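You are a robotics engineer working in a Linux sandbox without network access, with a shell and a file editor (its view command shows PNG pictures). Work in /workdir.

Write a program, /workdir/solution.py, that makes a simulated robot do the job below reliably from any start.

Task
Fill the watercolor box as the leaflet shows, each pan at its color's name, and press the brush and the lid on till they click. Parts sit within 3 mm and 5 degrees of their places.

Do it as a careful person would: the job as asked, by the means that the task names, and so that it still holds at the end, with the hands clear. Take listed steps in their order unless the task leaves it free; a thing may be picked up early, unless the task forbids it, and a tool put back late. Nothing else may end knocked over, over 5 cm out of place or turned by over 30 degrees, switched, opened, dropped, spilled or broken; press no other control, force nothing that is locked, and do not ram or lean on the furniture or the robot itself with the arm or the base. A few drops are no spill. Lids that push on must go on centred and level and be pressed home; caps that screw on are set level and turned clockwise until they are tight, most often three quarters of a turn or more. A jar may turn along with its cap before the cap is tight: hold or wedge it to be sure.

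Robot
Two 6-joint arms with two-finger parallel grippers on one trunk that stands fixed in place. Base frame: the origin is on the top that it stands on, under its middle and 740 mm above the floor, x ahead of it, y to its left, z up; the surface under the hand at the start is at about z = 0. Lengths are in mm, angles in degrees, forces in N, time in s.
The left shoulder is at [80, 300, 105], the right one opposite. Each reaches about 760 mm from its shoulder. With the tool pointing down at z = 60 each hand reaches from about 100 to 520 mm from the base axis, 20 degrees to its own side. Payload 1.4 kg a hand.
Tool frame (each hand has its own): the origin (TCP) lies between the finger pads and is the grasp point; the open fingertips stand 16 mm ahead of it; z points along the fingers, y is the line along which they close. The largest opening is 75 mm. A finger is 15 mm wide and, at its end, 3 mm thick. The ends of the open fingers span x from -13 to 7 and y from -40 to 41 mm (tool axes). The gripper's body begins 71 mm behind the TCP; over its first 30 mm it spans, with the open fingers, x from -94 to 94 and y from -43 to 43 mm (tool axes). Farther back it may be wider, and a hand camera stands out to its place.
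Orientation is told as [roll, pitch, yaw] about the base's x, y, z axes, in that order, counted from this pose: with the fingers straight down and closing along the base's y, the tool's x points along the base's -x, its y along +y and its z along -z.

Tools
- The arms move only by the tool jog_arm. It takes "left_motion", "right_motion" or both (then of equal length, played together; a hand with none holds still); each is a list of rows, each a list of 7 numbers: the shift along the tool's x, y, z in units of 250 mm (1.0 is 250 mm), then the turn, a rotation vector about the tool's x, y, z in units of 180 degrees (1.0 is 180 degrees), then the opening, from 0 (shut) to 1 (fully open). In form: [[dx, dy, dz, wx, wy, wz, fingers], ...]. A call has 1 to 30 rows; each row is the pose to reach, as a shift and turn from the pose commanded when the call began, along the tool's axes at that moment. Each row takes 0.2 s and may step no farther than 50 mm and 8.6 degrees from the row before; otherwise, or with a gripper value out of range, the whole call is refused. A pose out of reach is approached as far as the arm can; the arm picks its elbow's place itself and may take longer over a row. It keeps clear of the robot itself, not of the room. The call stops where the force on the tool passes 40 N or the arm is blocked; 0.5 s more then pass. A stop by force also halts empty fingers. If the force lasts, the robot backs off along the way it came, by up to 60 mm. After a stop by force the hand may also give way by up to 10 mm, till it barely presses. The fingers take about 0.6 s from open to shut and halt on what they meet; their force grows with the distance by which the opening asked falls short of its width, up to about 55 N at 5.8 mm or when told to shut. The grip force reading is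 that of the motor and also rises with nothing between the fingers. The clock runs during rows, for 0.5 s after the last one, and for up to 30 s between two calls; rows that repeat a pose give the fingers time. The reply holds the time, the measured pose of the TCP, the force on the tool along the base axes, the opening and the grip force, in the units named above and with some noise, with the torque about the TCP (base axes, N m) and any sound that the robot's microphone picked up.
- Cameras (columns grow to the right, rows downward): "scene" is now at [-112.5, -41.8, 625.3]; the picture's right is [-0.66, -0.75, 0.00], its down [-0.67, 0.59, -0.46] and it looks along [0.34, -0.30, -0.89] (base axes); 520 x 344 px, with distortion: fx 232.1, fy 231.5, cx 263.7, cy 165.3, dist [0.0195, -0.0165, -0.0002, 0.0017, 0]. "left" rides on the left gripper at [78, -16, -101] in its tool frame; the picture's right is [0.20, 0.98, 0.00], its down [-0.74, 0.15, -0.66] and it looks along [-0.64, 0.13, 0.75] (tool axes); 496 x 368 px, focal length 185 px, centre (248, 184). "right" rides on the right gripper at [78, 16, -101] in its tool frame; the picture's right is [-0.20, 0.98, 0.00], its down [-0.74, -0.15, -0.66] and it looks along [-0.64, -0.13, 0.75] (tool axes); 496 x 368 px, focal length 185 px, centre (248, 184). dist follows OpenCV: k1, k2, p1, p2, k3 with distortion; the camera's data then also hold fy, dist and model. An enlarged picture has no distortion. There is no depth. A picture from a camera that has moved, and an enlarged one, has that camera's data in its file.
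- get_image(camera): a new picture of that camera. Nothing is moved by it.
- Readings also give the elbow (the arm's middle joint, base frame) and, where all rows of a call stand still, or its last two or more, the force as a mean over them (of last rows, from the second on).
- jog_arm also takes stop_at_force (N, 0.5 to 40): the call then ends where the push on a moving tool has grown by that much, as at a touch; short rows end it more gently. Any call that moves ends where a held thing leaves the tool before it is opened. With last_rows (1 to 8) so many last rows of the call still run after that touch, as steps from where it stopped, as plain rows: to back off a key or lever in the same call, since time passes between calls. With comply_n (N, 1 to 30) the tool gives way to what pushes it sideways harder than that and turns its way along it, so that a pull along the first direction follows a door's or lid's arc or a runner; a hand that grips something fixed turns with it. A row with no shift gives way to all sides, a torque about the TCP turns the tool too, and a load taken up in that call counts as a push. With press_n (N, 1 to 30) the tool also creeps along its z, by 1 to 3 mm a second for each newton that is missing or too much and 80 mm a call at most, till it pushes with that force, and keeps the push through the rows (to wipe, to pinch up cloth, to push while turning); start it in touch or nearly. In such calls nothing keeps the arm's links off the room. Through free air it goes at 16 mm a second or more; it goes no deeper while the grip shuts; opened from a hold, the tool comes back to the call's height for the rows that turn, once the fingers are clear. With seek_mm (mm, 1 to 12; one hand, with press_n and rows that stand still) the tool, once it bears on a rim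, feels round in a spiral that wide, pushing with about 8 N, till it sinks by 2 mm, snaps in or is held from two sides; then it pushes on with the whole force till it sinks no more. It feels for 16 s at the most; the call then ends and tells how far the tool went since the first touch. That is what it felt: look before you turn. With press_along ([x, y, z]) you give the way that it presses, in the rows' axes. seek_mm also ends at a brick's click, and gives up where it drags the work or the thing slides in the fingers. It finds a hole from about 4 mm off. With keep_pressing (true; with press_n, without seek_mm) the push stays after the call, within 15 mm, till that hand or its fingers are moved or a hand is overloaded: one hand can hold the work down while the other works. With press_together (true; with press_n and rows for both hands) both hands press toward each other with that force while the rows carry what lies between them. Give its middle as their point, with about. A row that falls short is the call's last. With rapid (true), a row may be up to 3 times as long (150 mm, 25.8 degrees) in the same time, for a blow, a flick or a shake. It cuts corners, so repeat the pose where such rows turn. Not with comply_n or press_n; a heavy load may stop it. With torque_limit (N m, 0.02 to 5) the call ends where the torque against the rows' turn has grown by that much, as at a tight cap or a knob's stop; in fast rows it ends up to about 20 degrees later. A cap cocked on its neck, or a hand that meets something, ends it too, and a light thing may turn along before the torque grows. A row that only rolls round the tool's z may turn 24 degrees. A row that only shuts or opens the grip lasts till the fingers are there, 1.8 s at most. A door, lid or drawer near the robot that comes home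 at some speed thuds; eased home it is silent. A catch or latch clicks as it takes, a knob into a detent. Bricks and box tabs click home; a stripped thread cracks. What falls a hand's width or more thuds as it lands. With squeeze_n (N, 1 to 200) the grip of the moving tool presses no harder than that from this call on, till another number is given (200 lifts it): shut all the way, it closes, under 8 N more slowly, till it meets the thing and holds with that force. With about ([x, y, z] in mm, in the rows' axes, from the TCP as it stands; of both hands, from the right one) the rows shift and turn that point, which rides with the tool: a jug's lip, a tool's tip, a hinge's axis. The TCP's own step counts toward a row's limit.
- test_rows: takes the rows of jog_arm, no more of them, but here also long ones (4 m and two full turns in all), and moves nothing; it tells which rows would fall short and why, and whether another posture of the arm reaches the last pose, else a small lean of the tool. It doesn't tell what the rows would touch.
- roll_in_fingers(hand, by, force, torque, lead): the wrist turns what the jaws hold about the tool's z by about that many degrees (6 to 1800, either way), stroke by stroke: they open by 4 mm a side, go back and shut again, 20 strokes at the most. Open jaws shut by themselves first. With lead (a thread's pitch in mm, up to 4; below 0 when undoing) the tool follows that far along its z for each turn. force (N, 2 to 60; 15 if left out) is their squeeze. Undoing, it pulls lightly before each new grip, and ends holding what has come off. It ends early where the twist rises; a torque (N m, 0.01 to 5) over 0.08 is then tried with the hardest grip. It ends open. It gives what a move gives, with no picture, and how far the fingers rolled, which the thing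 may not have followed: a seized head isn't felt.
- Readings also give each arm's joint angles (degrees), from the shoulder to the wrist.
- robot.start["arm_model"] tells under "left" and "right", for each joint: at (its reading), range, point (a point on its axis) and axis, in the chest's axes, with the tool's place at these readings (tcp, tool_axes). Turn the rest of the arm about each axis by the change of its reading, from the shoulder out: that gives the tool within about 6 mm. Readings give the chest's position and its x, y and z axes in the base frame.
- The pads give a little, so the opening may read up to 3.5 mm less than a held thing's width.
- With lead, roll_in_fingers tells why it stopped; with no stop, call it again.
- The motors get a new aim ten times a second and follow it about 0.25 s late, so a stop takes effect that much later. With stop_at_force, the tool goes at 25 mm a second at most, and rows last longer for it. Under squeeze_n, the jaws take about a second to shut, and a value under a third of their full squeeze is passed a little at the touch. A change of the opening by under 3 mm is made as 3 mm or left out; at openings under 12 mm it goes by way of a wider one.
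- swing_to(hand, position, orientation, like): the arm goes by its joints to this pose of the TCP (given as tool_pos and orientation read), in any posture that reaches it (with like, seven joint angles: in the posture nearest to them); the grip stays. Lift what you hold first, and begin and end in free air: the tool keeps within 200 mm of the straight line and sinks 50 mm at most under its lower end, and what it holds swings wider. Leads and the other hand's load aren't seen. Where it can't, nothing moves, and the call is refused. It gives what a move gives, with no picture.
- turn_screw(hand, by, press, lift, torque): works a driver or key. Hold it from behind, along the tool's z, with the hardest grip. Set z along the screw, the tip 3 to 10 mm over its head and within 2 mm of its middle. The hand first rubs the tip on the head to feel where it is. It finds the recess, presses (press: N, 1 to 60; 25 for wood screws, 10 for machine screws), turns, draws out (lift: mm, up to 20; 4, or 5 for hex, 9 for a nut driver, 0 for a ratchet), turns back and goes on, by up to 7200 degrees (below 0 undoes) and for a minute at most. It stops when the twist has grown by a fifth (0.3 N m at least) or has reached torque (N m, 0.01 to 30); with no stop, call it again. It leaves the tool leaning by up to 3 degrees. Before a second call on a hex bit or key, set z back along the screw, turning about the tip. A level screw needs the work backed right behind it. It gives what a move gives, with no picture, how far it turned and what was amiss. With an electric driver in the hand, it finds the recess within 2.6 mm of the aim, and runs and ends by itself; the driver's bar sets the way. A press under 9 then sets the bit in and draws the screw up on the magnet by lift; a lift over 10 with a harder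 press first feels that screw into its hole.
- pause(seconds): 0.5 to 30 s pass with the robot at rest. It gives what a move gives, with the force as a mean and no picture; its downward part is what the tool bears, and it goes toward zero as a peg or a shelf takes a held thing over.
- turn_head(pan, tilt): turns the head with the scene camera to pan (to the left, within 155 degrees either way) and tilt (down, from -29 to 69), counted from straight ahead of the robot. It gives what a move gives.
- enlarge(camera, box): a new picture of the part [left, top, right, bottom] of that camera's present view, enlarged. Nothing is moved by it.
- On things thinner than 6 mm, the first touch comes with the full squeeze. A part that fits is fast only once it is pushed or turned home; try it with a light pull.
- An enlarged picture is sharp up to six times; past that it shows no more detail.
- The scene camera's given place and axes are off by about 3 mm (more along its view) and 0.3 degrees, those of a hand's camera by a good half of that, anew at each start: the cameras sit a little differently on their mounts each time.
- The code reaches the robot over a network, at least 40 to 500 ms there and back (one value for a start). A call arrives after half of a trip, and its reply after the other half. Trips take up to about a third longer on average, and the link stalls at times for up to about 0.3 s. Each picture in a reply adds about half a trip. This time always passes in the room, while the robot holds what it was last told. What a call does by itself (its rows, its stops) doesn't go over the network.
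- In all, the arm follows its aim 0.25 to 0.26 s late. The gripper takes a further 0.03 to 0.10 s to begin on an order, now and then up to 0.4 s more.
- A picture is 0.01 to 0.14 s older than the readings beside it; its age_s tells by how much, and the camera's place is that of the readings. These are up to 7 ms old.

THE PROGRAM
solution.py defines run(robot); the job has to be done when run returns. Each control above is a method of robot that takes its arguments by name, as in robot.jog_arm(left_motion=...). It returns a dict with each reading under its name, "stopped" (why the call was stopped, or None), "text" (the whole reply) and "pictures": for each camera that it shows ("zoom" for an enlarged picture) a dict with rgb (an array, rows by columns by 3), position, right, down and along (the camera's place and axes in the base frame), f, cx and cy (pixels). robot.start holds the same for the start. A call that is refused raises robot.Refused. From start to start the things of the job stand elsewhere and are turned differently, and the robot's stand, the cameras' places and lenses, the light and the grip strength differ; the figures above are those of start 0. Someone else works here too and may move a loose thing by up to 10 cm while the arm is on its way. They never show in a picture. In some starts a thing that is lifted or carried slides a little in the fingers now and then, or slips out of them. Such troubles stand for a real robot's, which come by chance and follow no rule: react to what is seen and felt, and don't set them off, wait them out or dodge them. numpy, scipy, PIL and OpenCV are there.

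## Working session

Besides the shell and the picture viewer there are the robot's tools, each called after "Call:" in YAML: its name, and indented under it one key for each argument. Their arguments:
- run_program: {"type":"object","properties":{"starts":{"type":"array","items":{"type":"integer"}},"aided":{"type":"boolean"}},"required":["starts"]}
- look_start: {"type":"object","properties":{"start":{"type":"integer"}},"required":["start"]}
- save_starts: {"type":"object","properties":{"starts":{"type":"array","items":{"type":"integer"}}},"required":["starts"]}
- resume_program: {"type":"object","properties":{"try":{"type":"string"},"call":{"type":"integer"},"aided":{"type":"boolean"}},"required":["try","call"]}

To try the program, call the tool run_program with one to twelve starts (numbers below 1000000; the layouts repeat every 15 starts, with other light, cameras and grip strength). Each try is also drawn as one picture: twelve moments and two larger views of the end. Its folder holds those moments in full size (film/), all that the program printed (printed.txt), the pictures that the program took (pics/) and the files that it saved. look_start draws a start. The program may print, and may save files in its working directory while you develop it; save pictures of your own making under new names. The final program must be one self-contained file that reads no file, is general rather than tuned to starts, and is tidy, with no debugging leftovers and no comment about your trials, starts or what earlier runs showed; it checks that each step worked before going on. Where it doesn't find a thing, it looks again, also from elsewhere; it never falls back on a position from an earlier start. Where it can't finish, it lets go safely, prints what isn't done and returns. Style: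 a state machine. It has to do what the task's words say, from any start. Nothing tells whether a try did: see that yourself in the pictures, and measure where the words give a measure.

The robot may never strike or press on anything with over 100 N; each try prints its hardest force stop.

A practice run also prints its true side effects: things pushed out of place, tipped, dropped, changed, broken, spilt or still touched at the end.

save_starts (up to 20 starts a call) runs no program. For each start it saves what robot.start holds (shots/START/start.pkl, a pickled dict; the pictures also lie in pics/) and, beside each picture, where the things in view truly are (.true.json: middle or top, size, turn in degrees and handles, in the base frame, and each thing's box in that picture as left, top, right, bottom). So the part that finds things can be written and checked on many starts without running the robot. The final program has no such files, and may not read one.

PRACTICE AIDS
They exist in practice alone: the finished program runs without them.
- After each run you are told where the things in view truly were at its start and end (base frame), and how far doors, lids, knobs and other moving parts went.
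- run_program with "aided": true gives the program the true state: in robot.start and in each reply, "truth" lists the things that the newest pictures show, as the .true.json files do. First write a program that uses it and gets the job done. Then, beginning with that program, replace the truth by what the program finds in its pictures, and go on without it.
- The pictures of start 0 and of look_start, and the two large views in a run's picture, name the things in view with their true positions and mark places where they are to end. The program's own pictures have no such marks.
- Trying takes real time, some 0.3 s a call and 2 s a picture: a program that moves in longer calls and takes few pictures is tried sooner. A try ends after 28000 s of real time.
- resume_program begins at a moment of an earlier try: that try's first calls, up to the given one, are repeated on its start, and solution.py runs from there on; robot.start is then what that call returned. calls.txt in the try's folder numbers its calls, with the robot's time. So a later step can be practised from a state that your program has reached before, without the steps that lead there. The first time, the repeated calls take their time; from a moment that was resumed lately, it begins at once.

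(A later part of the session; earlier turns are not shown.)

Call:
run_program:
  starts: [81,82,83,84,85,86,87,88,89,90,91,92]
  aided: true

```text
start 81: the program ran to its end; ended at 559 s after 479 calls; force stops 0; side effects: none; picture: runs/047_start81/film.png
truly, at the start (base frame, mm): watercolor tray middle [508.0, -145.0, 14.0], turned 74.0 degrees; yellow paint pan middle [254.0, 7.0, 7.0], turned -137.0 degrees; orange paint pan middle [243.0, -83.0, 7.0], turned -20.0 degrees; red paint pan middle [167.0, 90.0, 7.0], turned 95.0 degrees; pink paint pan middle [92.0, 24.0, 7.0], turned 81.0 degrees; purple paint pan middle [242.0, -137.0, 7.0], turned 76.0 degrees; blue paint pan middle [343.0, 133.0, 7.0], turned -59.0 degrees; teal paint pan middle [340.0, 66.0, 7.0], turned -6.0 degrees; green paint pan middle [346.0, -34.0, 7.0], turned -20.0 degrees; brown paint pan middle [317.0, -138.0, 7.0], turned -63.0 degrees; black paint pan middle [193.0, 17.0, 7.0], turned 10.0 degrees; amber vial middle [182.0, -144.0, 15.0], turned -66.0 degrees; steel water cup middle [409.0, 110.0, 14.0], turned -33.0 degrees; square mixing dish middle [239.0, 149.0, 9.0], turned 10.0 degrees; travel brush middle [534.0, 63.0, 17.0], turned 1.0 degrees; clear lid middle [785.0, -134.0, 30.0], turned -142.0 degrees
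truly, at the end (base frame, mm): watercolor tray middle [249.0, -24.0, 14.0], turned 72.0 degrees; yellow paint pan middle [188.0, -112.0, 15.0], turned -108.0 degrees; orange paint pan middle [197.0, -84.0, 15.0], turned -108.0 degrees; red paint pan middle [205.0, -56.0, 15.0], turned 72.0 degrees; pink paint pan middle [215.0, -29.0, 15.0], turned 72.0 degrees; purple paint pan middle [224.0, -1.0, 15.0], turned 72.0 degrees; blue paint pan middle [247.0, -130.0, 15.0], turned 72.0 degrees; teal paint pan middle [256.0, -103.0, 15.0], turned -108.0 degrees; green paint pan middle [265.0, -75.0, 15.0], turned 72.0 degrees; brown paint pan middle [274.0, -48.0, 15.0], turned -108.0 degrees; black paint pan middle [283.0, -21.0, 15.0], turned 72.0 degrees; amber vial middle [232.0, 37.0, 23.0], turned -11.0 degrees; steel water cup middle [251.0, 80.0, 22.0], turned -67.0 degrees; square mixing dish middle [307.0, 58.0, 17.0], turned -108.0 degrees; travel brush middle [237.0, -58.0, 23.0], turned 72.0 degrees; clear lid middle [249.0, -24.0, 38.0], turned -108.0 degrees
The box is filled and closed.
real 1104 sim 558

start 82: the program ran to its end; ended at 721 s after 546 calls; force stops 0; side effects: none; picture: runs/047_start82/film.png
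truly, at the start (base frame, mm): watercolor tray middle [523.0, -121.0, 14.0], turned 143.0 degrees; yellow paint pan middle [376.0, 64.0, 7.0], turned 63.0 degrees; orange paint pan middle [234.0, -151.0, 7.0], turned -157.0 degrees; red paint pan middle [167.0, 48.0, 7.0], turned -19.0 degrees; pink paint pan middle [103.0, -20.0, 7.0], turned -11.0 degrees; purple paint pan middle [179.0, -262.0, 7.0], turned -75.0 degrees; blue paint pan middle [347.0, 121.0, 7.0], turned 167.0 degrees; teal paint pan middle [219.0, 57.0, 7.0], turned -28.0 degrees; green paint pan middle [313.0, 46.0, 7.0], turned -6.0 degrees; brown paint pan middle [341.0, -29.0, 7.0], turned 95.0 degrees; black paint pan middle [208.0, -20.0, 7.0], turned -34.0 degrees; amber vial middle [273.0, -14.0, 15.0], turned -178.0 degrees; steel water cup middle [464.0, 87.0, 14.0], turned 91.0 degrees; square mixing dish middle [267.0, 239.0, 9.0], turned -10.0 degrees; travel brush middle [576.0, 102.0, 17.0], turned -30.0 degrees; clear lid middle [776.0, 21.0, 30.0], turned 86.0 degrees
truly, at the end (base frame, mm): watercolor tray middle [246.0, -20.0, 14.0], turned 147.0 degrees; yellow paint pan middle [313.0, -102.0, 15.0], turned -33.0 degrees; orange paint pan middle [289.0, -86.0, 15.0], turned 147.0 degrees; red paint pan middle [265.0, -70.0, 15.0], turned 147.0 degrees; pink paint pan middle [241.0, -53.0, 15.0], turned -33.0 degrees; purple paint pan middle [217.0, -37.0, 15.0], turned -33.0 degrees; blue paint pan middle [347.0, -50.0, 15.0], turned 147.0 degrees; teal paint pan middle [323.0, -34.0, 15.0], turned -33.0 degrees; green paint pan middle [299.0, -18.0, 15.0], turned -34.0 degrees; brown paint pan middle [275.0, -2.0, 15.0], turned 147.0 degrees; black paint pan middle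 [251.0, 14.0, 15.0], turned 147.0 degrees; amber vial middle [182.0, -20.0, 23.0], turned 109.0 degrees; steel water cup middle [145.0, 9.0, 22.0], turned 71.0 degrees; square mixing dish middle [182.0, 58.0, 17.0], turned -33.0 degrees; travel brush middle [276.0, -39.0, 23.0], turned 147.0 degrees; clear lid middle [246.0, -20.0, 38.0], turned -33.0 degrees
The box is filled and closed.
real 1398 sim 721

start 83: the program ran to its end; ended at 457 s after 407 calls; force stops 0; side effects: none; picture: runs/047_start83/film.png
truly, at the start (base frame, mm): watercolor tray middle [284.0, -302.0, 14.0], turned -91.0 degrees; yellow paint pan middle [282.0, -38.0, 7.0], turned -173.0 degrees; orange paint pan middle [116.0, -61.0, 7.0], turned -113.0 degrees; red paint pan middle [384.0, 5.0, 7.0], turned 74.0 degrees; pink paint pan middle [342.0, 120.0, 7.0], turned 10.0 degrees; purple paint pan middle [227.0, 53.0, 7.0], turned -161.0 degrees; blue paint pan middle [444.0, -85.0, 7.0], turned -96.0 degrees; teal paint pan middle [374.0, -101.0, 7.0], turned -77.0 degrees; green paint pan middle [279.0, -131.0, 7.0], turned -105.0 degrees; brown paint pan middle [112.0, -154.0, 7.0], turned 110.0 degrees; black paint pan middle [400.0, -162.0, 7.0], turned -107.0 degrees; amber vial middle [326.0, -489.0, 15.0], turned 83.0 degrees; steel water cup middle [458.0, 15.0, 14.0], turned -119.0 degrees; square mixing dish middle [133.0, -243.0, 9.0], turned -96.0 degrees; travel brush middle [444.0, -300.0, 17.0], turned -91.0 degrees; clear lid middle [286.0, -628.0, 30.0], turned -6.0 degrees
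truly, at the end (base frame, mm): watercolor tray middle [284.0, -302.0, 14.0], turned -91.0 degrees; yellow paint pan middle [316.0, -200.0, 15.0], turned 89.0 degrees; orange paint pan middle [316.0, -229.0, 15.0], turned -91.0 degrees; red paint pan middle [316.0, -258.0, 15.0], turned -91.0 degrees; pink paint pan middle [316.0, -288.0, 15.0], turned -91.0 degrees; purple paint pan middle [316.0, -316.0, 15.0], turned -91.0 degrees; blue paint pan middle [255.0, -200.0, 15.0], turned 89.0 degrees; teal paint pan middle [255.0, -229.0, 15.0], turned -91.0 degrees; green paint pan middle [254.0, -258.0, 15.0], turned 89.0 degrees; brown paint pan middle [254.0, -286.0, 15.0], turned 89.0 degrees; black paint pan middle [253.0, -316.0, 15.0], turned -91.0 degrees; amber vial middle [319.0, -356.0, 23.0], turned -143.0 degrees; steel water cup middle [314.0, -401.0, 22.0], turned -149.0 degrees; square mixing dish middle [254.0, -397.0, 17.0], turned -1.0 degrees; travel brush middle [285.0, -266.0, 23.0], turned -90.0 degrees; clear lid middle [284.0, -302.0, 38.0], turned 89.0 degrees
The box is filled and closed.
real 948 sim 456

start 84: the program ran to its end; ended at 510 s after 414 calls; force stops 0; side effects: none; picture: runs/047_start84/film.png
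truly, at the start (base frame, mm): watercolor tray middle [210.0, -241.0, 14.0], turned -88.0 degrees; yellow paint pan middle [244.0, 15.0, 7.0], turned -124.0 degrees; orange paint pan middle [169.0, 24.0, 7.0], turned -56.0 degrees; red paint pan middle [435.0, 24.0, 7.0], turned -122.0 degrees; pink paint pan middle [249.0, 74.0, 7.0], turned -44.0 degrees; purple paint pan middle [145.0, 89.0, 7.0], turned -150.0 degrees; blue paint pan middle [283.0, -70.0, 7.0], turned -2.0 degrees; teal paint pan middle [351.0, -123.0, 7.0], turned 132.0 degrees; green paint pan middle [215.0, -53.0, 7.0], turned 173.0 degrees; brown paint pan middle [79.0, -165.0, 7.0], turned -25.0 degrees; black paint pan middle [332.0, -41.0, 7.0], turned -67.0 degrees; amber vial middle [353.0, -325.0, 15.0], turned 171.0 degrees; steel water cup middle [43.0, -94.0, 14.0], turned 170.0 degrees; square mixing dish middle [251.0, 169.0, 9.0], turned -1.0 degrees; travel brush middle [398.0, -221.0, 17.0], turned -87.0 degrees; clear lid middle [309.0, -590.0, 30.0], turned 179.0 degrees
truly, at the end (base frame, mm): watercolor tray middle [210.0, -241.0, 14.0], turned -88.0 degrees; yellow paint pan middle [238.0, -138.0, 15.0], turned -88.0 degrees; orange paint pan middle [239.0, -167.0, 15.0], turned -88.0 degrees; red paint pan middle [240.0, -196.0, 15.0], turned -89.0 degrees; pink paint pan middle [241.0, -225.0, 15.0], turned -88.0 degrees; purple paint pan middle [242.0, -254.0, 15.0], turned -88.0 degrees; blue paint pan middle [176.0, -140.0, 15.0], turned 92.0 degrees; teal paint pan middle [177.0, -169.0, 15.0], turned 92.0 degrees; green paint pan middle [178.0, -198.0, 15.0], turned -88.0 degrees; brown paint pan middle [179.0, -228.0, 15.0], turned -88.0 degrees; black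 paint pan middle [179.0, -256.0, 15.0], turned 92.0 degrees; amber vial middle [247.0, -293.0, 23.0], turned 173.0 degrees; steel water cup middle [244.0, -340.0, 22.0], turned 142.0 degrees; square mixing dish middle [184.0, -338.0, 17.0], turned -88.0 degrees; travel brush middle [209.0, -205.0, 23.0], turned -88.0 degrees; clear lid middle [210.0, -241.0, 38.0], turned -88.0 degrees
The box is filled and closed.
real 1007 sim 510

start 85: the program ran to its end; ended at 793 s after 586 calls; force stops 0; side effects: none; picture: runs/047_start85/film.png
truly, at the start (base frame, mm): watercolor tray middle [457.0, -87.0, 14.0], turned -108.0 degrees; yellow paint pan middle [191.0, -163.0, 7.0], turned -118.0 degrees; orange paint pan middle [185.0, -268.0, 7.0], turned 166.0 degrees; red paint pan middle [67.0, 121.0, 7.0], turned 161.0 degrees; pink paint pan middle [79.0, -27.0, 7.0], turned -107.0 degrees; purple paint pan middle [53.0, -152.0, 7.0], turned -33.0 degrees; blue paint pan middle [301.0, 85.0, 7.0], turned -42.0 degrees; teal paint pan middle [243.0, 144.0, 7.0], turned 31.0 degrees; green paint pan middle [207.0, -6.0, 7.0], turned -3.0 degrees; brown paint pan middle [279.0, -102.0, 7.0], turned -76.0 degrees; black paint pan middle [122.0, 114.0, 7.0], turned -152.0 degrees; amber vial middle [358.0, 113.0, 15.0], turned -35.0 degrees; steel water cup middle [271.0, -18.0, 14.0], turned -121.0 degrees; square mixing dish middle [197.0, 232.0, 9.0], turned 154.0 degrees; clear lid middle [752.0, 42.0, 30.0], turned 7.0 degrees; leaflet middle [588.0, 252.0, 143.0], turned 10.0 degrees
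truly, at the end (base frame, mm): watercolor tray middle [247.0, -16.0, 14.0], turned -111.0 degrees; yellow paint pan middle [312.0, 68.0, 15.0], turned -111.0 degrees; orange paint pan middle [302.0, 41.0, 15.0], turned 69.0 degrees; red paint pan middle [292.0, 14.0, 15.0], turned -111.0 degrees; pink paint pan middle [281.0, -13.0, 15.0], turned 69.0 degrees; purple paint pan middle [271.0, -40.0, 15.0], turned -111.0 degrees; blue paint pan middle [254.0, 91.0, 15.0], turned -111.0 degrees; teal paint pan middle [244.0, 63.0, 15.0], turned -111.0 degrees; green paint pan middle [233.0, 36.0, 15.0], turned 69.0 degrees; brown paint pan middle [223.0, 9.0, 15.0], turned -111.0 degrees; black paint pan middle [213.0, -18.0, 15.0], turned -111.0 degrees; amber vial middle [261.0, -78.0, 23.0], turned -86.0 degrees; steel water cup middle [241.0, -119.0, 22.0], turned 24.0 degrees; square mixing dish middle [185.0, -95.0, 17.0], turned 69.0 degrees; travel brush middle [260.0, 18.0, 23.0], turned -111.0 degrees; clear lid middle [247.0, -16.0, 38.0], turned 69.0 degrees
The box is filled and closed.
real 1427 sim 793

start 86: the program ran to its end; ended at 698 s after 479 calls; force stops 0; side effects: none; picture: runs/047_start86/film.png
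truly, at the start (base frame, mm): watercolor tray middle [256.0, -292.0, 14.0], turned -86.0 degrees; yellow paint pan middle [227.0, -57.0, 7.0], turned 153.0 degrees; orange paint pan middle [82.0, -42.0, 7.0], turned 38.0 degrees; red paint pan middle [400.0, 115.0, 7.0], turned -55.0 degrees; pink paint pan middle [256.0, 31.0, 7.0], turned 140.0 degrees; purple paint pan middle [129.0, 75.0, 7.0], turned 88.0 degrees; blue paint pan middle [439.0, -167.0, 7.0], turned -82.0 degrees; teal paint pan middle [377.0, -110.0, 7.0], turned -92.0 degrees; green paint pan middle [315.0, -97.0, 7.0], turned 73.0 degrees; brown paint pan middle [87.0, -144.0, 7.0], turned 121.0 degrees; black paint pan middle [491.0, -84.0, 7.0], turned -80.0 degrees; amber vial middle [173.0, -460.0, 15.0], turned 103.0 degrees; steel water cup middle [390.0, -296.0, 14.0], turned -65.0 degrees; square mixing dish middle [434.0, -13.0, 9.0], turned 170.0 degrees; travel brush middle [399.0, -409.0, 17.0], turned -62.0 degrees; clear lid middle [161.0, -663.0, 30.0], turned -24.0 degrees
truly, at the end (base frame, mm): watercolor tray middle [256.0, -292.0, 14.0], turned -86.0 degrees; yellow paint pan middle [279.0, -188.0, 15.0], turned 95.0 degrees; orange paint pan middle [281.0, -217.0, 15.0], turned 94.0 degrees; red paint pan middle [284.0, -246.0, 15.0], turned -86.0 degrees; pink paint pan middle [286.0, -275.0, 15.0], turned 95.0 degrees; purple paint pan middle [289.0, -303.0, 15.0], turned 94.0 degrees; blue paint pan middle [218.0, -193.0, 15.0], turned -86.0 degrees; teal paint pan middle [220.0, -222.0, 15.0], turned -86.0 degrees; green paint pan middle [222.0, -251.0, 15.0], turned -86.0 degrees; brown paint pan middle [225.0, -279.0, 15.0], turned 94.0 degrees; black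 paint pan middle [227.0, -308.0, 15.0], turned -86.0 degrees; amber vial middle [295.0, -342.0, 23.0], turned -87.0 degrees; steel water cup middle [295.0, -389.0, 22.0], turned 45.0 degrees; square mixing dish middle [234.0, -390.0, 17.0], turned -176.0 degrees; travel brush middle [254.0, -256.0, 23.0], turned -85.0 degrees; clear lid middle [256.0, -292.0, 38.0], turned 94.0 degrees
green: it is not where it was
The box is filled and closed.
real 1234 sim 698

start 87: the program ran to its end; ended at 543 s after 477 calls; force stops 0; side effects: none; picture: runs/047_start87/film.png
truly, at the start (base frame, mm): watercolor tray middle [274.0, -252.0, 14.0], turned -93.0 degrees; yellow paint pan middle [249.0, 75.0, 7.0], turned -119.0 degrees; orange paint pan middle [89.0, 44.0, 7.0], turned 13.0 degrees; red paint pan middle [344.0, 92.0, 7.0], turned -77.0 degrees; pink paint pan middle [210.0, 210.0, 7.0], turned 99.0 degrees; purple paint pan middle [196.0, 117.0, 7.0], turned -15.0 degrees; blue paint pan middle [443.0, -91.0, 7.0], turned -7.0 degrees; teal paint pan middle [282.0, -71.0, 7.0], turned -155.0 degrees; green paint pan middle [369.0, -58.0, 7.0], turned -48.0 degrees; brown paint pan middle [152.0, 8.0, 7.0], turned 172.0 degrees; black paint pan middle [301.0, 10.0, 7.0], turned 116.0 degrees; amber vial middle [456.0, -342.0, 15.0], turned -127.0 degrees; steel water cup middle [411.0, -183.0, 14.0], turned 24.0 degrees; square mixing dish middle [443.0, 195.0, 9.0], turned -9.0 degrees; travel brush middle [388.0, -330.0, 17.0], turned -90.0 degrees; clear lid middle [261.0, -568.0, 30.0], turned 177.0 degrees
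truly, at the end (base frame, mm): watercolor tray middle [275.0, -252.0, 14.0], turned -93.0 degrees; yellow paint pan middle [310.0, -152.0, 15.0], turned -93.0 degrees; orange paint pan middle [309.0, -180.0, 15.0], turned -93.0 degrees; red paint pan middle [307.0, -209.0, 15.0], turned -93.0 degrees; pink paint pan middle [307.0, -238.0, 15.0], turned -93.0 degrees; purple paint pan middle [305.0, -268.0, 15.0], turned -93.0 degrees; blue paint pan middle [249.0, -148.0, 15.0], turned 87.0 degrees; teal paint pan middle [247.0, -177.0, 15.0], turned -93.0 degrees; green paint pan middle [246.0, -206.0, 15.0], turned 87.0 degrees; brown paint pan middle [245.0, -235.0, 15.0], turned 87.0 degrees; black paint pan middle [243.0, -264.0, 15.0], turned 87.0 degrees; amber vial middle [307.0, -306.0, 23.0], turned -24.0 degrees; steel water cup middle [300.0, -352.0, 22.0], turned 97.0 degrees; square mixing dish middle [239.0, -346.0, 17.0], turned 177.0 degrees; travel brush middle [276.0, -216.0, 23.0], turned -93.0 degrees; clear lid middle [275.0, -252.0, 38.0], turned -93.0 degrees
The box is filled and closed.
real 1057 sim 543

start 88: the program ran to its end; ended at 670 s after 451 calls; force stops 0; side effects: none; picture: runs/047_start88/film.png
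truly, at the start (base frame, mm): watercolor tray middle [223.0, -343.0, 14.0], turned 99.0 degrees; yellow paint pan middle [285.0, -143.0, 7.0], turned -101.0 degrees; orange paint pan middle [123.0, 8.0, 7.0], turned 72.0 degrees; red paint pan middle [380.0, 98.0, 7.0], turned -22.0 degrees; pink paint pan middle [389.0, 33.0, 7.0], turned 15.0 degrees; purple paint pan middle [270.0, 25.0, 7.0], turned 6.0 degrees; blue paint pan middle [362.0, -78.0, 7.0], turned -109.0 degrees; teal paint pan middle [405.0, -212.0, 7.0], turned 32.0 degrees; green paint pan middle [293.0, -72.0, 7.0], turned 80.0 degrees; brown paint pan middle [218.0, -71.0, 7.0], turned -53.0 degrees; black paint pan middle [435.0, -128.0, 7.0], turned 59.0 degrees; amber vial middle [571.0, -21.0, 15.0], turned 174.0 degrees; steel water cup middle [141.0, -82.0, 14.0], turned -33.0 degrees; square mixing dish middle [514.0, -54.0, 9.0], turned 27.0 degrees; travel brush middle [384.0, -419.0, 17.0], turned -118.0 degrees; clear lid middle [331.0, -677.0, 30.0], turned 178.0 degrees
truly, at the end (base frame, mm): watercolor tray middle [223.0, -343.0, 14.0], turned 99.0 degrees; yellow paint pan middle [207.0, -448.0, 15.0], turned 99.0 degrees; orange paint pan middle [203.0, -420.0, 15.0], turned 99.0 degrees; red paint pan middle [199.0, -390.0, 15.0], turned 99.0 degrees; pink paint pan middle [194.0, -362.0, 15.0], turned 98.0 degrees; purple paint pan middle [189.0, -333.0, 15.0], turned -81.0 degrees; blue paint pan middle [269.0, -438.0, 15.0], turned 99.0 degrees; teal paint pan middle [264.0, -410.0, 15.0], turned 99.0 degrees; green paint pan middle [260.0, -381.0, 15.0], turned -81.0 degrees; brown paint pan middle [255.0, -353.0, 15.0], turned -81.0 degrees; black paint pan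 middle [251.0, -324.0, 15.0], turned -81.0 degrees; amber vial middle [180.0, -296.0, 23.0], turned 108.0 degrees; steel water cup middle [177.0, -249.0, 22.0], turned -54.0 degrees; square mixing dish middle [238.0, -243.0, 17.0], turned -81.0 degrees; travel brush middle [228.0, -378.0, 23.0], turned 99.0 degrees; clear lid middle [223.0, -343.0, 38.0], turned 99.0 degrees
The box is filled and closed.
real 1191 sim 670

start 89: the program ran to its end; ended at 420 s after 407 calls; force stops 0; side effects: none; picture: runs/047_start89/film.png
truly, at the start (base frame, mm): watercolor tray middle [276.0, -325.0, 14.0], turned -97.0 degrees; yellow paint pan middle [244.0, -25.0, 7.0], turned 89.0 degrees; orange paint pan middle [147.0, -43.0, 7.0], turned 152.0 degrees; red paint pan middle [409.0, 19.0, 7.0], turned 0.0 degrees; pink paint pan middle [357.0, 34.0, 7.0], turned -94.0 degrees; purple paint pan middle [226.0, 53.0, 7.0], turned 133.0 degrees; blue paint pan middle [405.0, -215.0, 7.0], turned 176.0 degrees; teal paint pan middle [306.0, -49.0, 7.0], turned -87.0 degrees; green paint pan middle [297.0, -141.0, 7.0], turned -97.0 degrees; brown paint pan middle [214.0, -144.0, 7.0], turned -172.0 degrees; black paint pan middle [437.0, -122.0, 7.0], turned -104.0 degrees; amber vial middle [440.0, -441.0, 15.0], turned 124.0 degrees; steel water cup middle [128.0, -163.0, 14.0], turned -53.0 degrees; square mixing dish middle [441.0, -52.0, 9.0], turned 68.0 degrees; travel brush middle [406.0, -336.0, 17.0], turned -81.0 degrees; clear lid middle [301.0, -596.0, 30.0], turned -169.0 degrees
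truly, at the end (base frame, mm): watercolor tray middle [276.0, -325.0, 14.0], turned -97.0 degrees; yellow paint pan middle [319.0, -228.0, 15.0], turned -97.0 degrees; orange paint pan middle [316.0, -257.0, 15.0], turned 83.0 degrees; red paint pan middle [312.0, -286.0, 15.0], turned -97.0 degrees; pink paint pan middle [309.0, -315.0, 15.0], turned -97.0 degrees; purple paint pan middle [305.0, -343.0, 15.0], turned 83.0 degrees; blue paint pan middle [258.0, -220.0, 15.0], turned 83.0 degrees; teal paint pan middle [255.0, -249.0, 15.0], turned -97.0 degrees; green paint pan middle [250.0, -278.0, 15.0], turned 83.0 degrees; brown paint pan middle [247.0, -307.0, 15.0], turned 82.0 degrees; black paint pan middle [243.0, -335.0, 15.0], turned -97.0 degrees; amber vial middle [303.0, -383.0, 23.0], turned 42.0 degrees; steel water cup middle [293.0, -428.0, 22.0], turned -17.0 degrees; square mixing dish middle [234.0, -416.0, 17.0], turned 83.0 degrees; travel brush middle [280.0, -290.0, 23.0], turned -97.0 degrees; clear lid middle [276.0, -325.0, 38.0], turned 82.0 degrees
The box is filled and closed.
real 888 sim 420

start 90: the program ran to its end; ended at 607 s after 418 calls; force stops 0; side effects: none; picture: runs/047_start90/film.png
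truly, at the start (base frame, mm): watercolor tray middle [293.0, -309.0, 14.0], turned -90.0 degrees; yellow paint pan middle [185.0, 10.0, 7.0], turned -116.0 degrees; orange paint pan middle [109.0, -27.0, 7.0], turned -58.0 degrees; red paint pan middle [260.0, -6.0, 7.0], turned 47.0 degrees; pink paint pan middle [267.0, 71.0, 7.0], turned 133.0 degrees; purple paint pan middle [109.0, 43.0, 7.0], turned 160.0 degrees; blue paint pan middle [439.0, -116.0, 7.0], turned -81.0 degrees; teal paint pan middle [318.0, -84.0, 7.0], turned -160.0 degrees; green paint pan middle [189.0, -204.0, 7.0], turned 171.0 degrees; brown paint pan middle [224.0, -95.0, 7.0], turned 74.0 degrees; black paint pan middle [372.0, -134.0, 7.0], turned -128.0 degrees; amber vial middle [147.0, -271.0, 15.0], turned 74.0 degrees; steel water cup middle [432.0, -270.0, 14.0], turned -76.0 degrees; square mixing dish middle [419.0, 50.0, 9.0], turned -57.0 degrees; travel brush middle [430.0, -419.0, 17.0], turned -75.0 degrees; clear lid middle [208.0, -689.0, 30.0], turned 37.0 degrees
truly, at the end (base frame, mm): watercolor tray middle [293.0, -309.0, 14.0], turned -90.0 degrees; yellow paint pan middle [323.0, -206.0, 15.0], turned 90.0 degrees; orange paint pan middle [323.0, -236.0, 15.0], turned -90.0 degrees; red paint pan middle [324.0, -265.0, 15.0], turned 90.0 degrees; pink paint pan middle [324.0, -294.0, 15.0], turned 90.0 degrees; purple paint pan middle [324.0, -322.0, 15.0], turned -90.0 degrees; blue paint pan middle [262.0, -207.0, 15.0], turned 90.0 degrees; teal paint pan middle [262.0, -236.0, 15.0], turned 90.0 degrees; green paint pan middle [261.0, -265.0, 15.0], turned -90.0 degrees; brown paint pan middle [261.0, -294.0, 15.0], turned -89.0 degrees; black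 paint pan middle [261.0, -323.0, 15.0], turned -90.0 degrees; amber vial middle [327.0, -362.0, 23.0], turned 148.0 degrees; steel water cup middle [324.0, -407.0, 22.0], turned -105.0 degrees; square mixing dish middle [263.0, -404.0, 17.0], turned -90.0 degrees; travel brush middle [293.0, -273.0, 23.0], turned -90.0 degrees; clear lid middle [293.0, -309.0, 38.0], turned 90.0 degrees
The box is filled and closed.
real 1107 sim 607

start 91: the program ran to its end; ended at 798 s after 531 calls; force stops 0; side effects: none; picture: runs/047_start91/film.png
truly, at the start (base frame, mm): watercolor tray middle [533.0, 147.0, 14.0], turned -15.0 degrees; yellow paint pan middle [248.0, 9.0, 7.0], turned 32.0 degrees; orange paint pan middle [467.0, -32.0, 7.0], turned 101.0 degrees; red paint pan middle [98.0, 9.0, 7.0], turned 53.0 degrees; pink paint pan middle [295.0, -72.0, 7.0], turned -159.0 degrees; purple paint pan middle [327.0, -157.0, 7.0], turned 27.0 degrees; blue paint pan middle [213.0, 189.0, 7.0], turned 10.0 degrees; teal paint pan middle [263.0, 118.0, 7.0], turned 28.0 degrees; green paint pan middle [298.0, 66.0, 7.0], turned -28.0 degrees; brown paint pan middle [368.0, 61.0, 7.0], turned 154.0 degrees; black paint pan middle [135.0, 199.0, 7.0], turned -26.0 degrees; amber vial middle [526.0, 386.0, 15.0], turned 61.0 degrees; steel water cup middle [292.0, 225.0, 14.0], turned -165.0 degrees; square mixing dish middle [109.0, 130.0, 9.0], turned -3.0 degrees; travel brush middle [385.0, 310.0, 17.0], turned 68.0 degrees; clear lid middle [697.0, 395.0, 30.0], turned 143.0 degrees
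truly, at the end (base frame, mm): watercolor tray middle [258.0, -40.0, 14.0], turned -10.0 degrees; yellow paint pan middle [163.0, 8.0, 15.0], turned 170.0 degrees; orange paint pan middle [192.0, 4.0, 15.0], turned 170.0 degrees; red paint pan middle [220.0, -1.0, 15.0], turned 170.0 degrees; pink paint pan middle [249.0, -6.0, 15.0], turned 170.0 degrees; purple paint pan middle [277.0, -11.0, 15.0], turned 170.0 degrees; blue paint pan middle [152.0, -53.0, 15.0], turned 170.0 degrees; teal paint pan middle [181.0, -58.0, 15.0], turned 170.0 degrees; green paint pan middle [209.0, -62.0, 15.0], turned 170.0 degrees; brown paint pan middle [238.0, -67.0, 15.0], turned 170.0 degrees; black paint pan middle [267.0, -72.0, 15.0], turned -10.0 degrees; amber vial middle [316.0, -15.0, 23.0], turned 37.0 degrees; steel water cup middle [361.0, -26.0, 22.0], turned -55.0 degrees; square mixing dish middle [347.0, -86.0, 17.0], turned -100.0 degrees; travel brush middle [223.0, -33.0, 23.0], turned -10.0 degrees; clear lid middle [258.0, -40.0, 38.0], turned 170.0 degrees
yellow: it is not where it was
The box is filled and closed.
real 1450 sim 798

start 92: the program ran to its end; ended at 627 s after 492 calls; force stops 0; side effects: none; picture: runs/047_start92/film.png
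truly, at the start (base frame, mm): watercolor tray middle [485.0, -132.0, 14.0], turned -109.0 degrees; yellow paint pan middle [235.0, -24.0, 7.0], turned -7.0 degrees; orange paint pan middle [328.0, -46.0, 7.0], turned 171.0 degrees; red paint pan middle [123.0, -8.0, 7.0], turned -13.0 degrees; pink paint pan middle [208.0, 88.0, 7.0], turned 2.0 degrees; purple paint pan middle [89.0, -90.0, 7.0], turned -86.0 degrees; blue paint pan middle [436.0, 77.0, 7.0], turned -9.0 degrees; teal paint pan middle [338.0, 113.0, 7.0], turned -14.0 degrees; green paint pan middle [338.0, 41.0, 7.0], turned -179.0 degrees; brown paint pan middle [282.0, -152.0, 7.0], turned -16.0 degrees; black paint pan middle [183.0, -22.0, 7.0], turned -10.0 degrees; amber vial middle [199.0, 209.0, 15.0], turned -163.0 degrees; steel water cup middle [435.0, 134.0, 14.0], turned 83.0 degrees; square mixing dish middle [250.0, 278.0, 9.0], turned 98.0 degrees; travel brush middle [566.0, 114.0, 17.0], turned 23.0 degrees; clear lid middle [796.0, -121.0, 30.0], turned 50.0 degrees
truly, at the end (base frame, mm): watercolor tray middle [243.0, -15.0, 14.0], turned -112.0 degrees; yellow paint pan middle [310.0, 67.0, 15.0], turned 68.0 degrees; orange paint pan middle [300.0, 40.0, 15.0], turned 68.0 degrees; red paint pan middle [289.0, 13.0, 15.0], turned 68.0 degrees; pink paint pan middle [278.0, -14.0, 15.0], turned -112.0 degrees; purple paint pan middle [267.0, -41.0, 15.0], turned -112.0 degrees; blue paint pan middle [253.0, 90.0, 15.0], turned 68.0 degrees; teal paint pan middle [242.0, 63.0, 15.0], turned -112.0 degrees; green paint pan middle [231.0, 37.0, 15.0], turned -112.0 degrees; brown paint pan middle [220.0, 10.0, 15.0], turned -112.0 degrees; black paint pan middle [210.0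, -17.0, 15.0], turned -112.0 degrees; amber vial middle [257.0, -77.0, 23.0], turned 131.0 degrees; steel water cup middle [236.0, -119.0, 22.0], turned 32.0 degrees; square mixing dish middle [180.0, -93.0, 17.0], turned -21.0 degrees; travel brush middle [257.0, 18.0, 23.0], turned -112.0 degrees; clear lid middle [243.0, -15.0, 38.0], turned 68.0 degrees
orange: it is not where it was
The box is filled and closed.
real 1214 sim 627
```

```bash
cd /workdir; ls runs/047_start86; cp -r src src_047; cat dev/st1.py; cd dev; python3 st1.py 047; cd ..; grep -h "heard" runs/047_*/log.txt | cut -c12- | sort | uniq -c | sort -rn | head -20; grep -c . runs/047_*/log.txt; grep "!!" runs/047_*/log.txt
```

```text
calls.txt
data.pkl
film
film.png
log.txt
pics
printed.txt
solution.py
states.pkl
import glob,re,sys,numpy as np
np.set_printoptions(suppress=True,linewidth=200,precision=1)
def arr(s): return np.array([float(x) for x in s.replace(',',' ').split()])
rows=[]
for f in sorted(sum([glob.glob(f'/workdir/runs/{r}_*/log.txt') for r in sys.argv[1:]],[])):
    L=open(f).read().splitlines(); name=None; prev=None; pp=None
    for i,l in enumerate(L):
        m=re.match(r'\s*(\d+)\s+\d+ ([A-Z_]+) (\w*)',l)
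        if m: state,name=m.group(2),m.group(3)
        m=re.search(r'offset \[(.*?)\] F \[(.*?)\] \[(.*?)\]',l)
        if m and state=='INSERT':
            o,F,t=map(arr,m.groups())
            if 'load' in L[i-1] and 'INSERT' not in L[i-3] and prev is not None:
                nxt=L[i+1].split()[2] if i+1<len(L) else ''
                seat=next((x for x in L[i+1:i+6] if 'seated' in x),'')
                rows.append((f.split('/')[-2],l.split()[0],name,o,F,t,nxt,seat[19:60],re.findall(r'tilt \d+',seat),prev))
            prev=(o,t)
        if 'INSERT' in l: prev=None
import collections
for kind in('pan','vial','dish','cup'):
    R=[r for r in rows if (r[2]==kind or kind=='pan' and r[2] not in('vial','dish','cup')) and r[5][2]<6.5]
    ok=[r for r in R if r[5][2]<1 and (not r[8] or int(r[8][0][5:])<3)]
    print(kind,len(R),'seated',len(ok),'z of seated',np.percentile([r[3][2] for r in ok],[0,5,50,90,97,100]),'Fz',np.percentile([r[4][2] for r in ok],[0,5,50,95,100]))
    for r in R:
        if not any(r is k for k in ok) or r[3][2]>2: print('  ',r[0],r[1],r[2],r[3],'F',r[4],'true',r[5],r[6],r[7],r[8],'prev',r[9][0][:3],r[9][1])
pan 121 seated 111 z of seated [-0.7 -0.3  0.1  0.8  1.2  1.6] Fz [-0.1  0.9  5.2 11.6 16.2]
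   047_start83 70 pink [-0.3  0.   1.7 -0.2 -0.2 -0.3] F [-1.2 -1.4 12.3] true [-0.6  0.7  1.8] RELEASE  0.91 [ 0.6  0.2 -0.8 -0.2  0.1 -0.1] [ 0 ['tilt 0'] prev [-0.2 -0.1  7.2] [-0.6  0.7  6.8]
   047_start83 120 red [-0.   0.4  1.3  0.   0.  -0.3] F [ 0.4  0.3 13. ] true [-0.6  0.2  1.8] RELEASE  0.89 [ 0.3  0.4 -0.9  0.2 -0.3 -0.1] [-0 ['tilt 0'] prev [-0.3 -0.1  8.2] [-0.6  0.2  8.8]
   047_start83 164 teal [ 0.2 -0.3  1.6 -0.1  0.1  0.3] F [ 3.8  0.1 11.5] true [ 0.5 -0.3  1.8] RELEASE  1.00 [ 0.3 -0.1 -0.5 -0.   0.  -0.1] [ 0 ['tilt 0'] prev [-0.1  0.2  6.9] [0.5 0.7 6.8]
   047_start83 242 green [ 0.3  0.3  1.7 -0.1  0.3  0.2] F [ 1.5 -0.5  8.3] true [0.5 0.2 1.8] RELEASE  1.00 [ 0.5  0.2 -0.7  0.  -0.5 -0.3] [ 0 ['tilt 0'] prev [ 0.1 -0.2  7.2] [0.5 0.2 6.8]
   047_start83 268 black [-0.4 -0.5  1.5  0.3 -0.8  0.2] F [-1.4  1.  12.5] true [-0.5  0.2  1.8] RELEASE  1.00 [-0.2 -0.4 -1.1 -0.2  0.4  0.2] [ 0 ['tilt 0'] prev [0.2 0.1 8.1] [0.5 1.2 7.8]
   047_start84 195 brown [ 0.8 -1.7  4.6 -0.8 -0.  -0.2] F [ 7.4  1.2 17.2] true [ 0.9 -1.5  4.8] tray  [] prev [ 0.1 -0.5  7.9] [-0.1 -0.5  7.8]
   047_start84 208 brown [ 0.9 -0.8  2.3 -0.2 -0.2 -0.7] F [ 2.3 -3.5  9.5] true [ 0.9 -0.5  1.8] RELEASE  1.00 [-0.  -0.4 -0.2 -0.6  0.5  0. ] [ 0 ['tilt 0'] prev [-1.7  2.  11.7] [-1.   1.5  7.8]
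   047_start86 337 black [ 0.1 -0.1  1.3  0.2  0.  -0. ] F [1.7 1.4 7.4] true [-0.1  1.   1.8] RELEASE  1.00 [-0.1  0.2 -0.7 -0.   0.   0.1] [-0 ['tilt 0'] prev [-0.2  0.2  8. ] [-0.1  1.   7.8]
   047_start88 189 teal [ 0.2 -0.6  1.4  0.3 -0.   0.1] F [ 3.  -0.6  9.5] true [-0.7  0.2  1.8] RELEASE  0.83 [ 0.2 -0.  -0.7  1.4 -0.3 -0.2] [ 0 ['tilt 0'] prev [-0.2 -0.1  7.6] [-0.6  1.1  7.8]
   047_start88 238 blue [ 0.1 -0.6  0.9  0.   0.1 -0.1] F [ 0.7 -2.3  9.3] true [-0.   0.6  1.8] RELEASE  1.00 [-0.1 -0.1 -1.4  0.1 -0.6 -0.2] [-0 ['tilt 0'] prev [-0.1 -0.2  8.4] [-0.   0.6  8.8]
vial 12 seated 12 z of seated [-0.8 -0.7 -0.2  0.7  0.9  1. ] Fz [-0.2  0.2  3.5  6.6  7.2]
dish 13 seated 12 z of seated [-0.5 -0.2  0.2  1.   1.3  1.5] Fz [-0.1  0.6  7.2 13.4 16.9]
   047_start88 351 dish [-1.4 -0.   5.1 -0.3  2.2  0.1] F [ 0.7  5.3 21.4] true [-2.5  0.   3.8] tray  [] prev [ 0.3 -0.6  8.3] [-0.6 -0.3  7.8]
cup 12 seated 10 z of seated [-1.5 -1.4 -0.1  0.2  0.8  1. ] Fz [-0.1  0.2  4.   8.   9.8]
   047_start83 349 cup [ 0.2  0.9  0.7 -0.9 -0.4  0.2] F [ 0.5 -0.9  8.5] true [-0.5 -0.3  1.8] RELEASE  0.73 [ 0.2 -1.6  0.6 -4.1 -0.2 -0.8] [-0 ['tilt 3'] prev [-0.5 -0.4  8.6] [-0.5 -1.3  8.8]
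   047_start90 360 cup [-0.1  0.2  2.   0.3 -0.1  0.2] F [-0.9  0.3  8.1] true [-1.   0.   1.8] RELEASE  0.81 [-0.1  0.2 -0.1 -0.3  0.2  0.5] [-1 ['tilt 0'] prev [-0.3  0.6  7.9] [-1.   0.   7.8]
     24    heard: snap
runs/047_start81/log.txt:498
runs/047_start82/log.txt:540
runs/047_start83/log.txt:436
runs/047_start84/log.txt:445
runs/047_start85/log.txt:543
runs/047_start86/log.txt:497
runs/047_start87/log.txt:488
runs/047_start88/log.txt:468
runs/047_start89/log.txt:439
runs/047_start90/log.txt:444
runs/047_start91/log.txt:552
runs/047_start92/log.txt:519
runs/047_start81/log.txt: 479   558 !! The box is filled and closed.
runs/047_start82/log.txt: 546   721 !! The box is filled and closed.
runs/047_start83/log.txt: 407   456 !! The box is filled and closed.
runs/047_start84/log.txt: 414   510 !! The box is filled and closed.
runs/047_start85/log.txt: 586   793 !! The box is filled and closed.
runs/047_start86/log.txt: 274   394 !! green: it is not where it was
runs/047_start86/log.txt: 479   698 !! The box is filled and closed.
runs/047_start87/log.txt: 477   543 !! The box is filled and closed.
runs/047_start88/log.txt: 451   670 !! The box is filled and closed.
runs/047_start89/log.txt: 407   420 !! The box is filled and closed.
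runs/047_start90/log.txt: 418   607 !! The box is filled and closed.
runs/047_start91/log.txt:  87   131 !! yellow: it is not where it was
runs/047_start91/log.txt: 531   798 !! The box is filled and closed.
runs/047_start92/log.txt:  42    82 !! orange: it is not where it was
runs/047_start92/log.txt: 492   627 !! The box is filled and closed.
```

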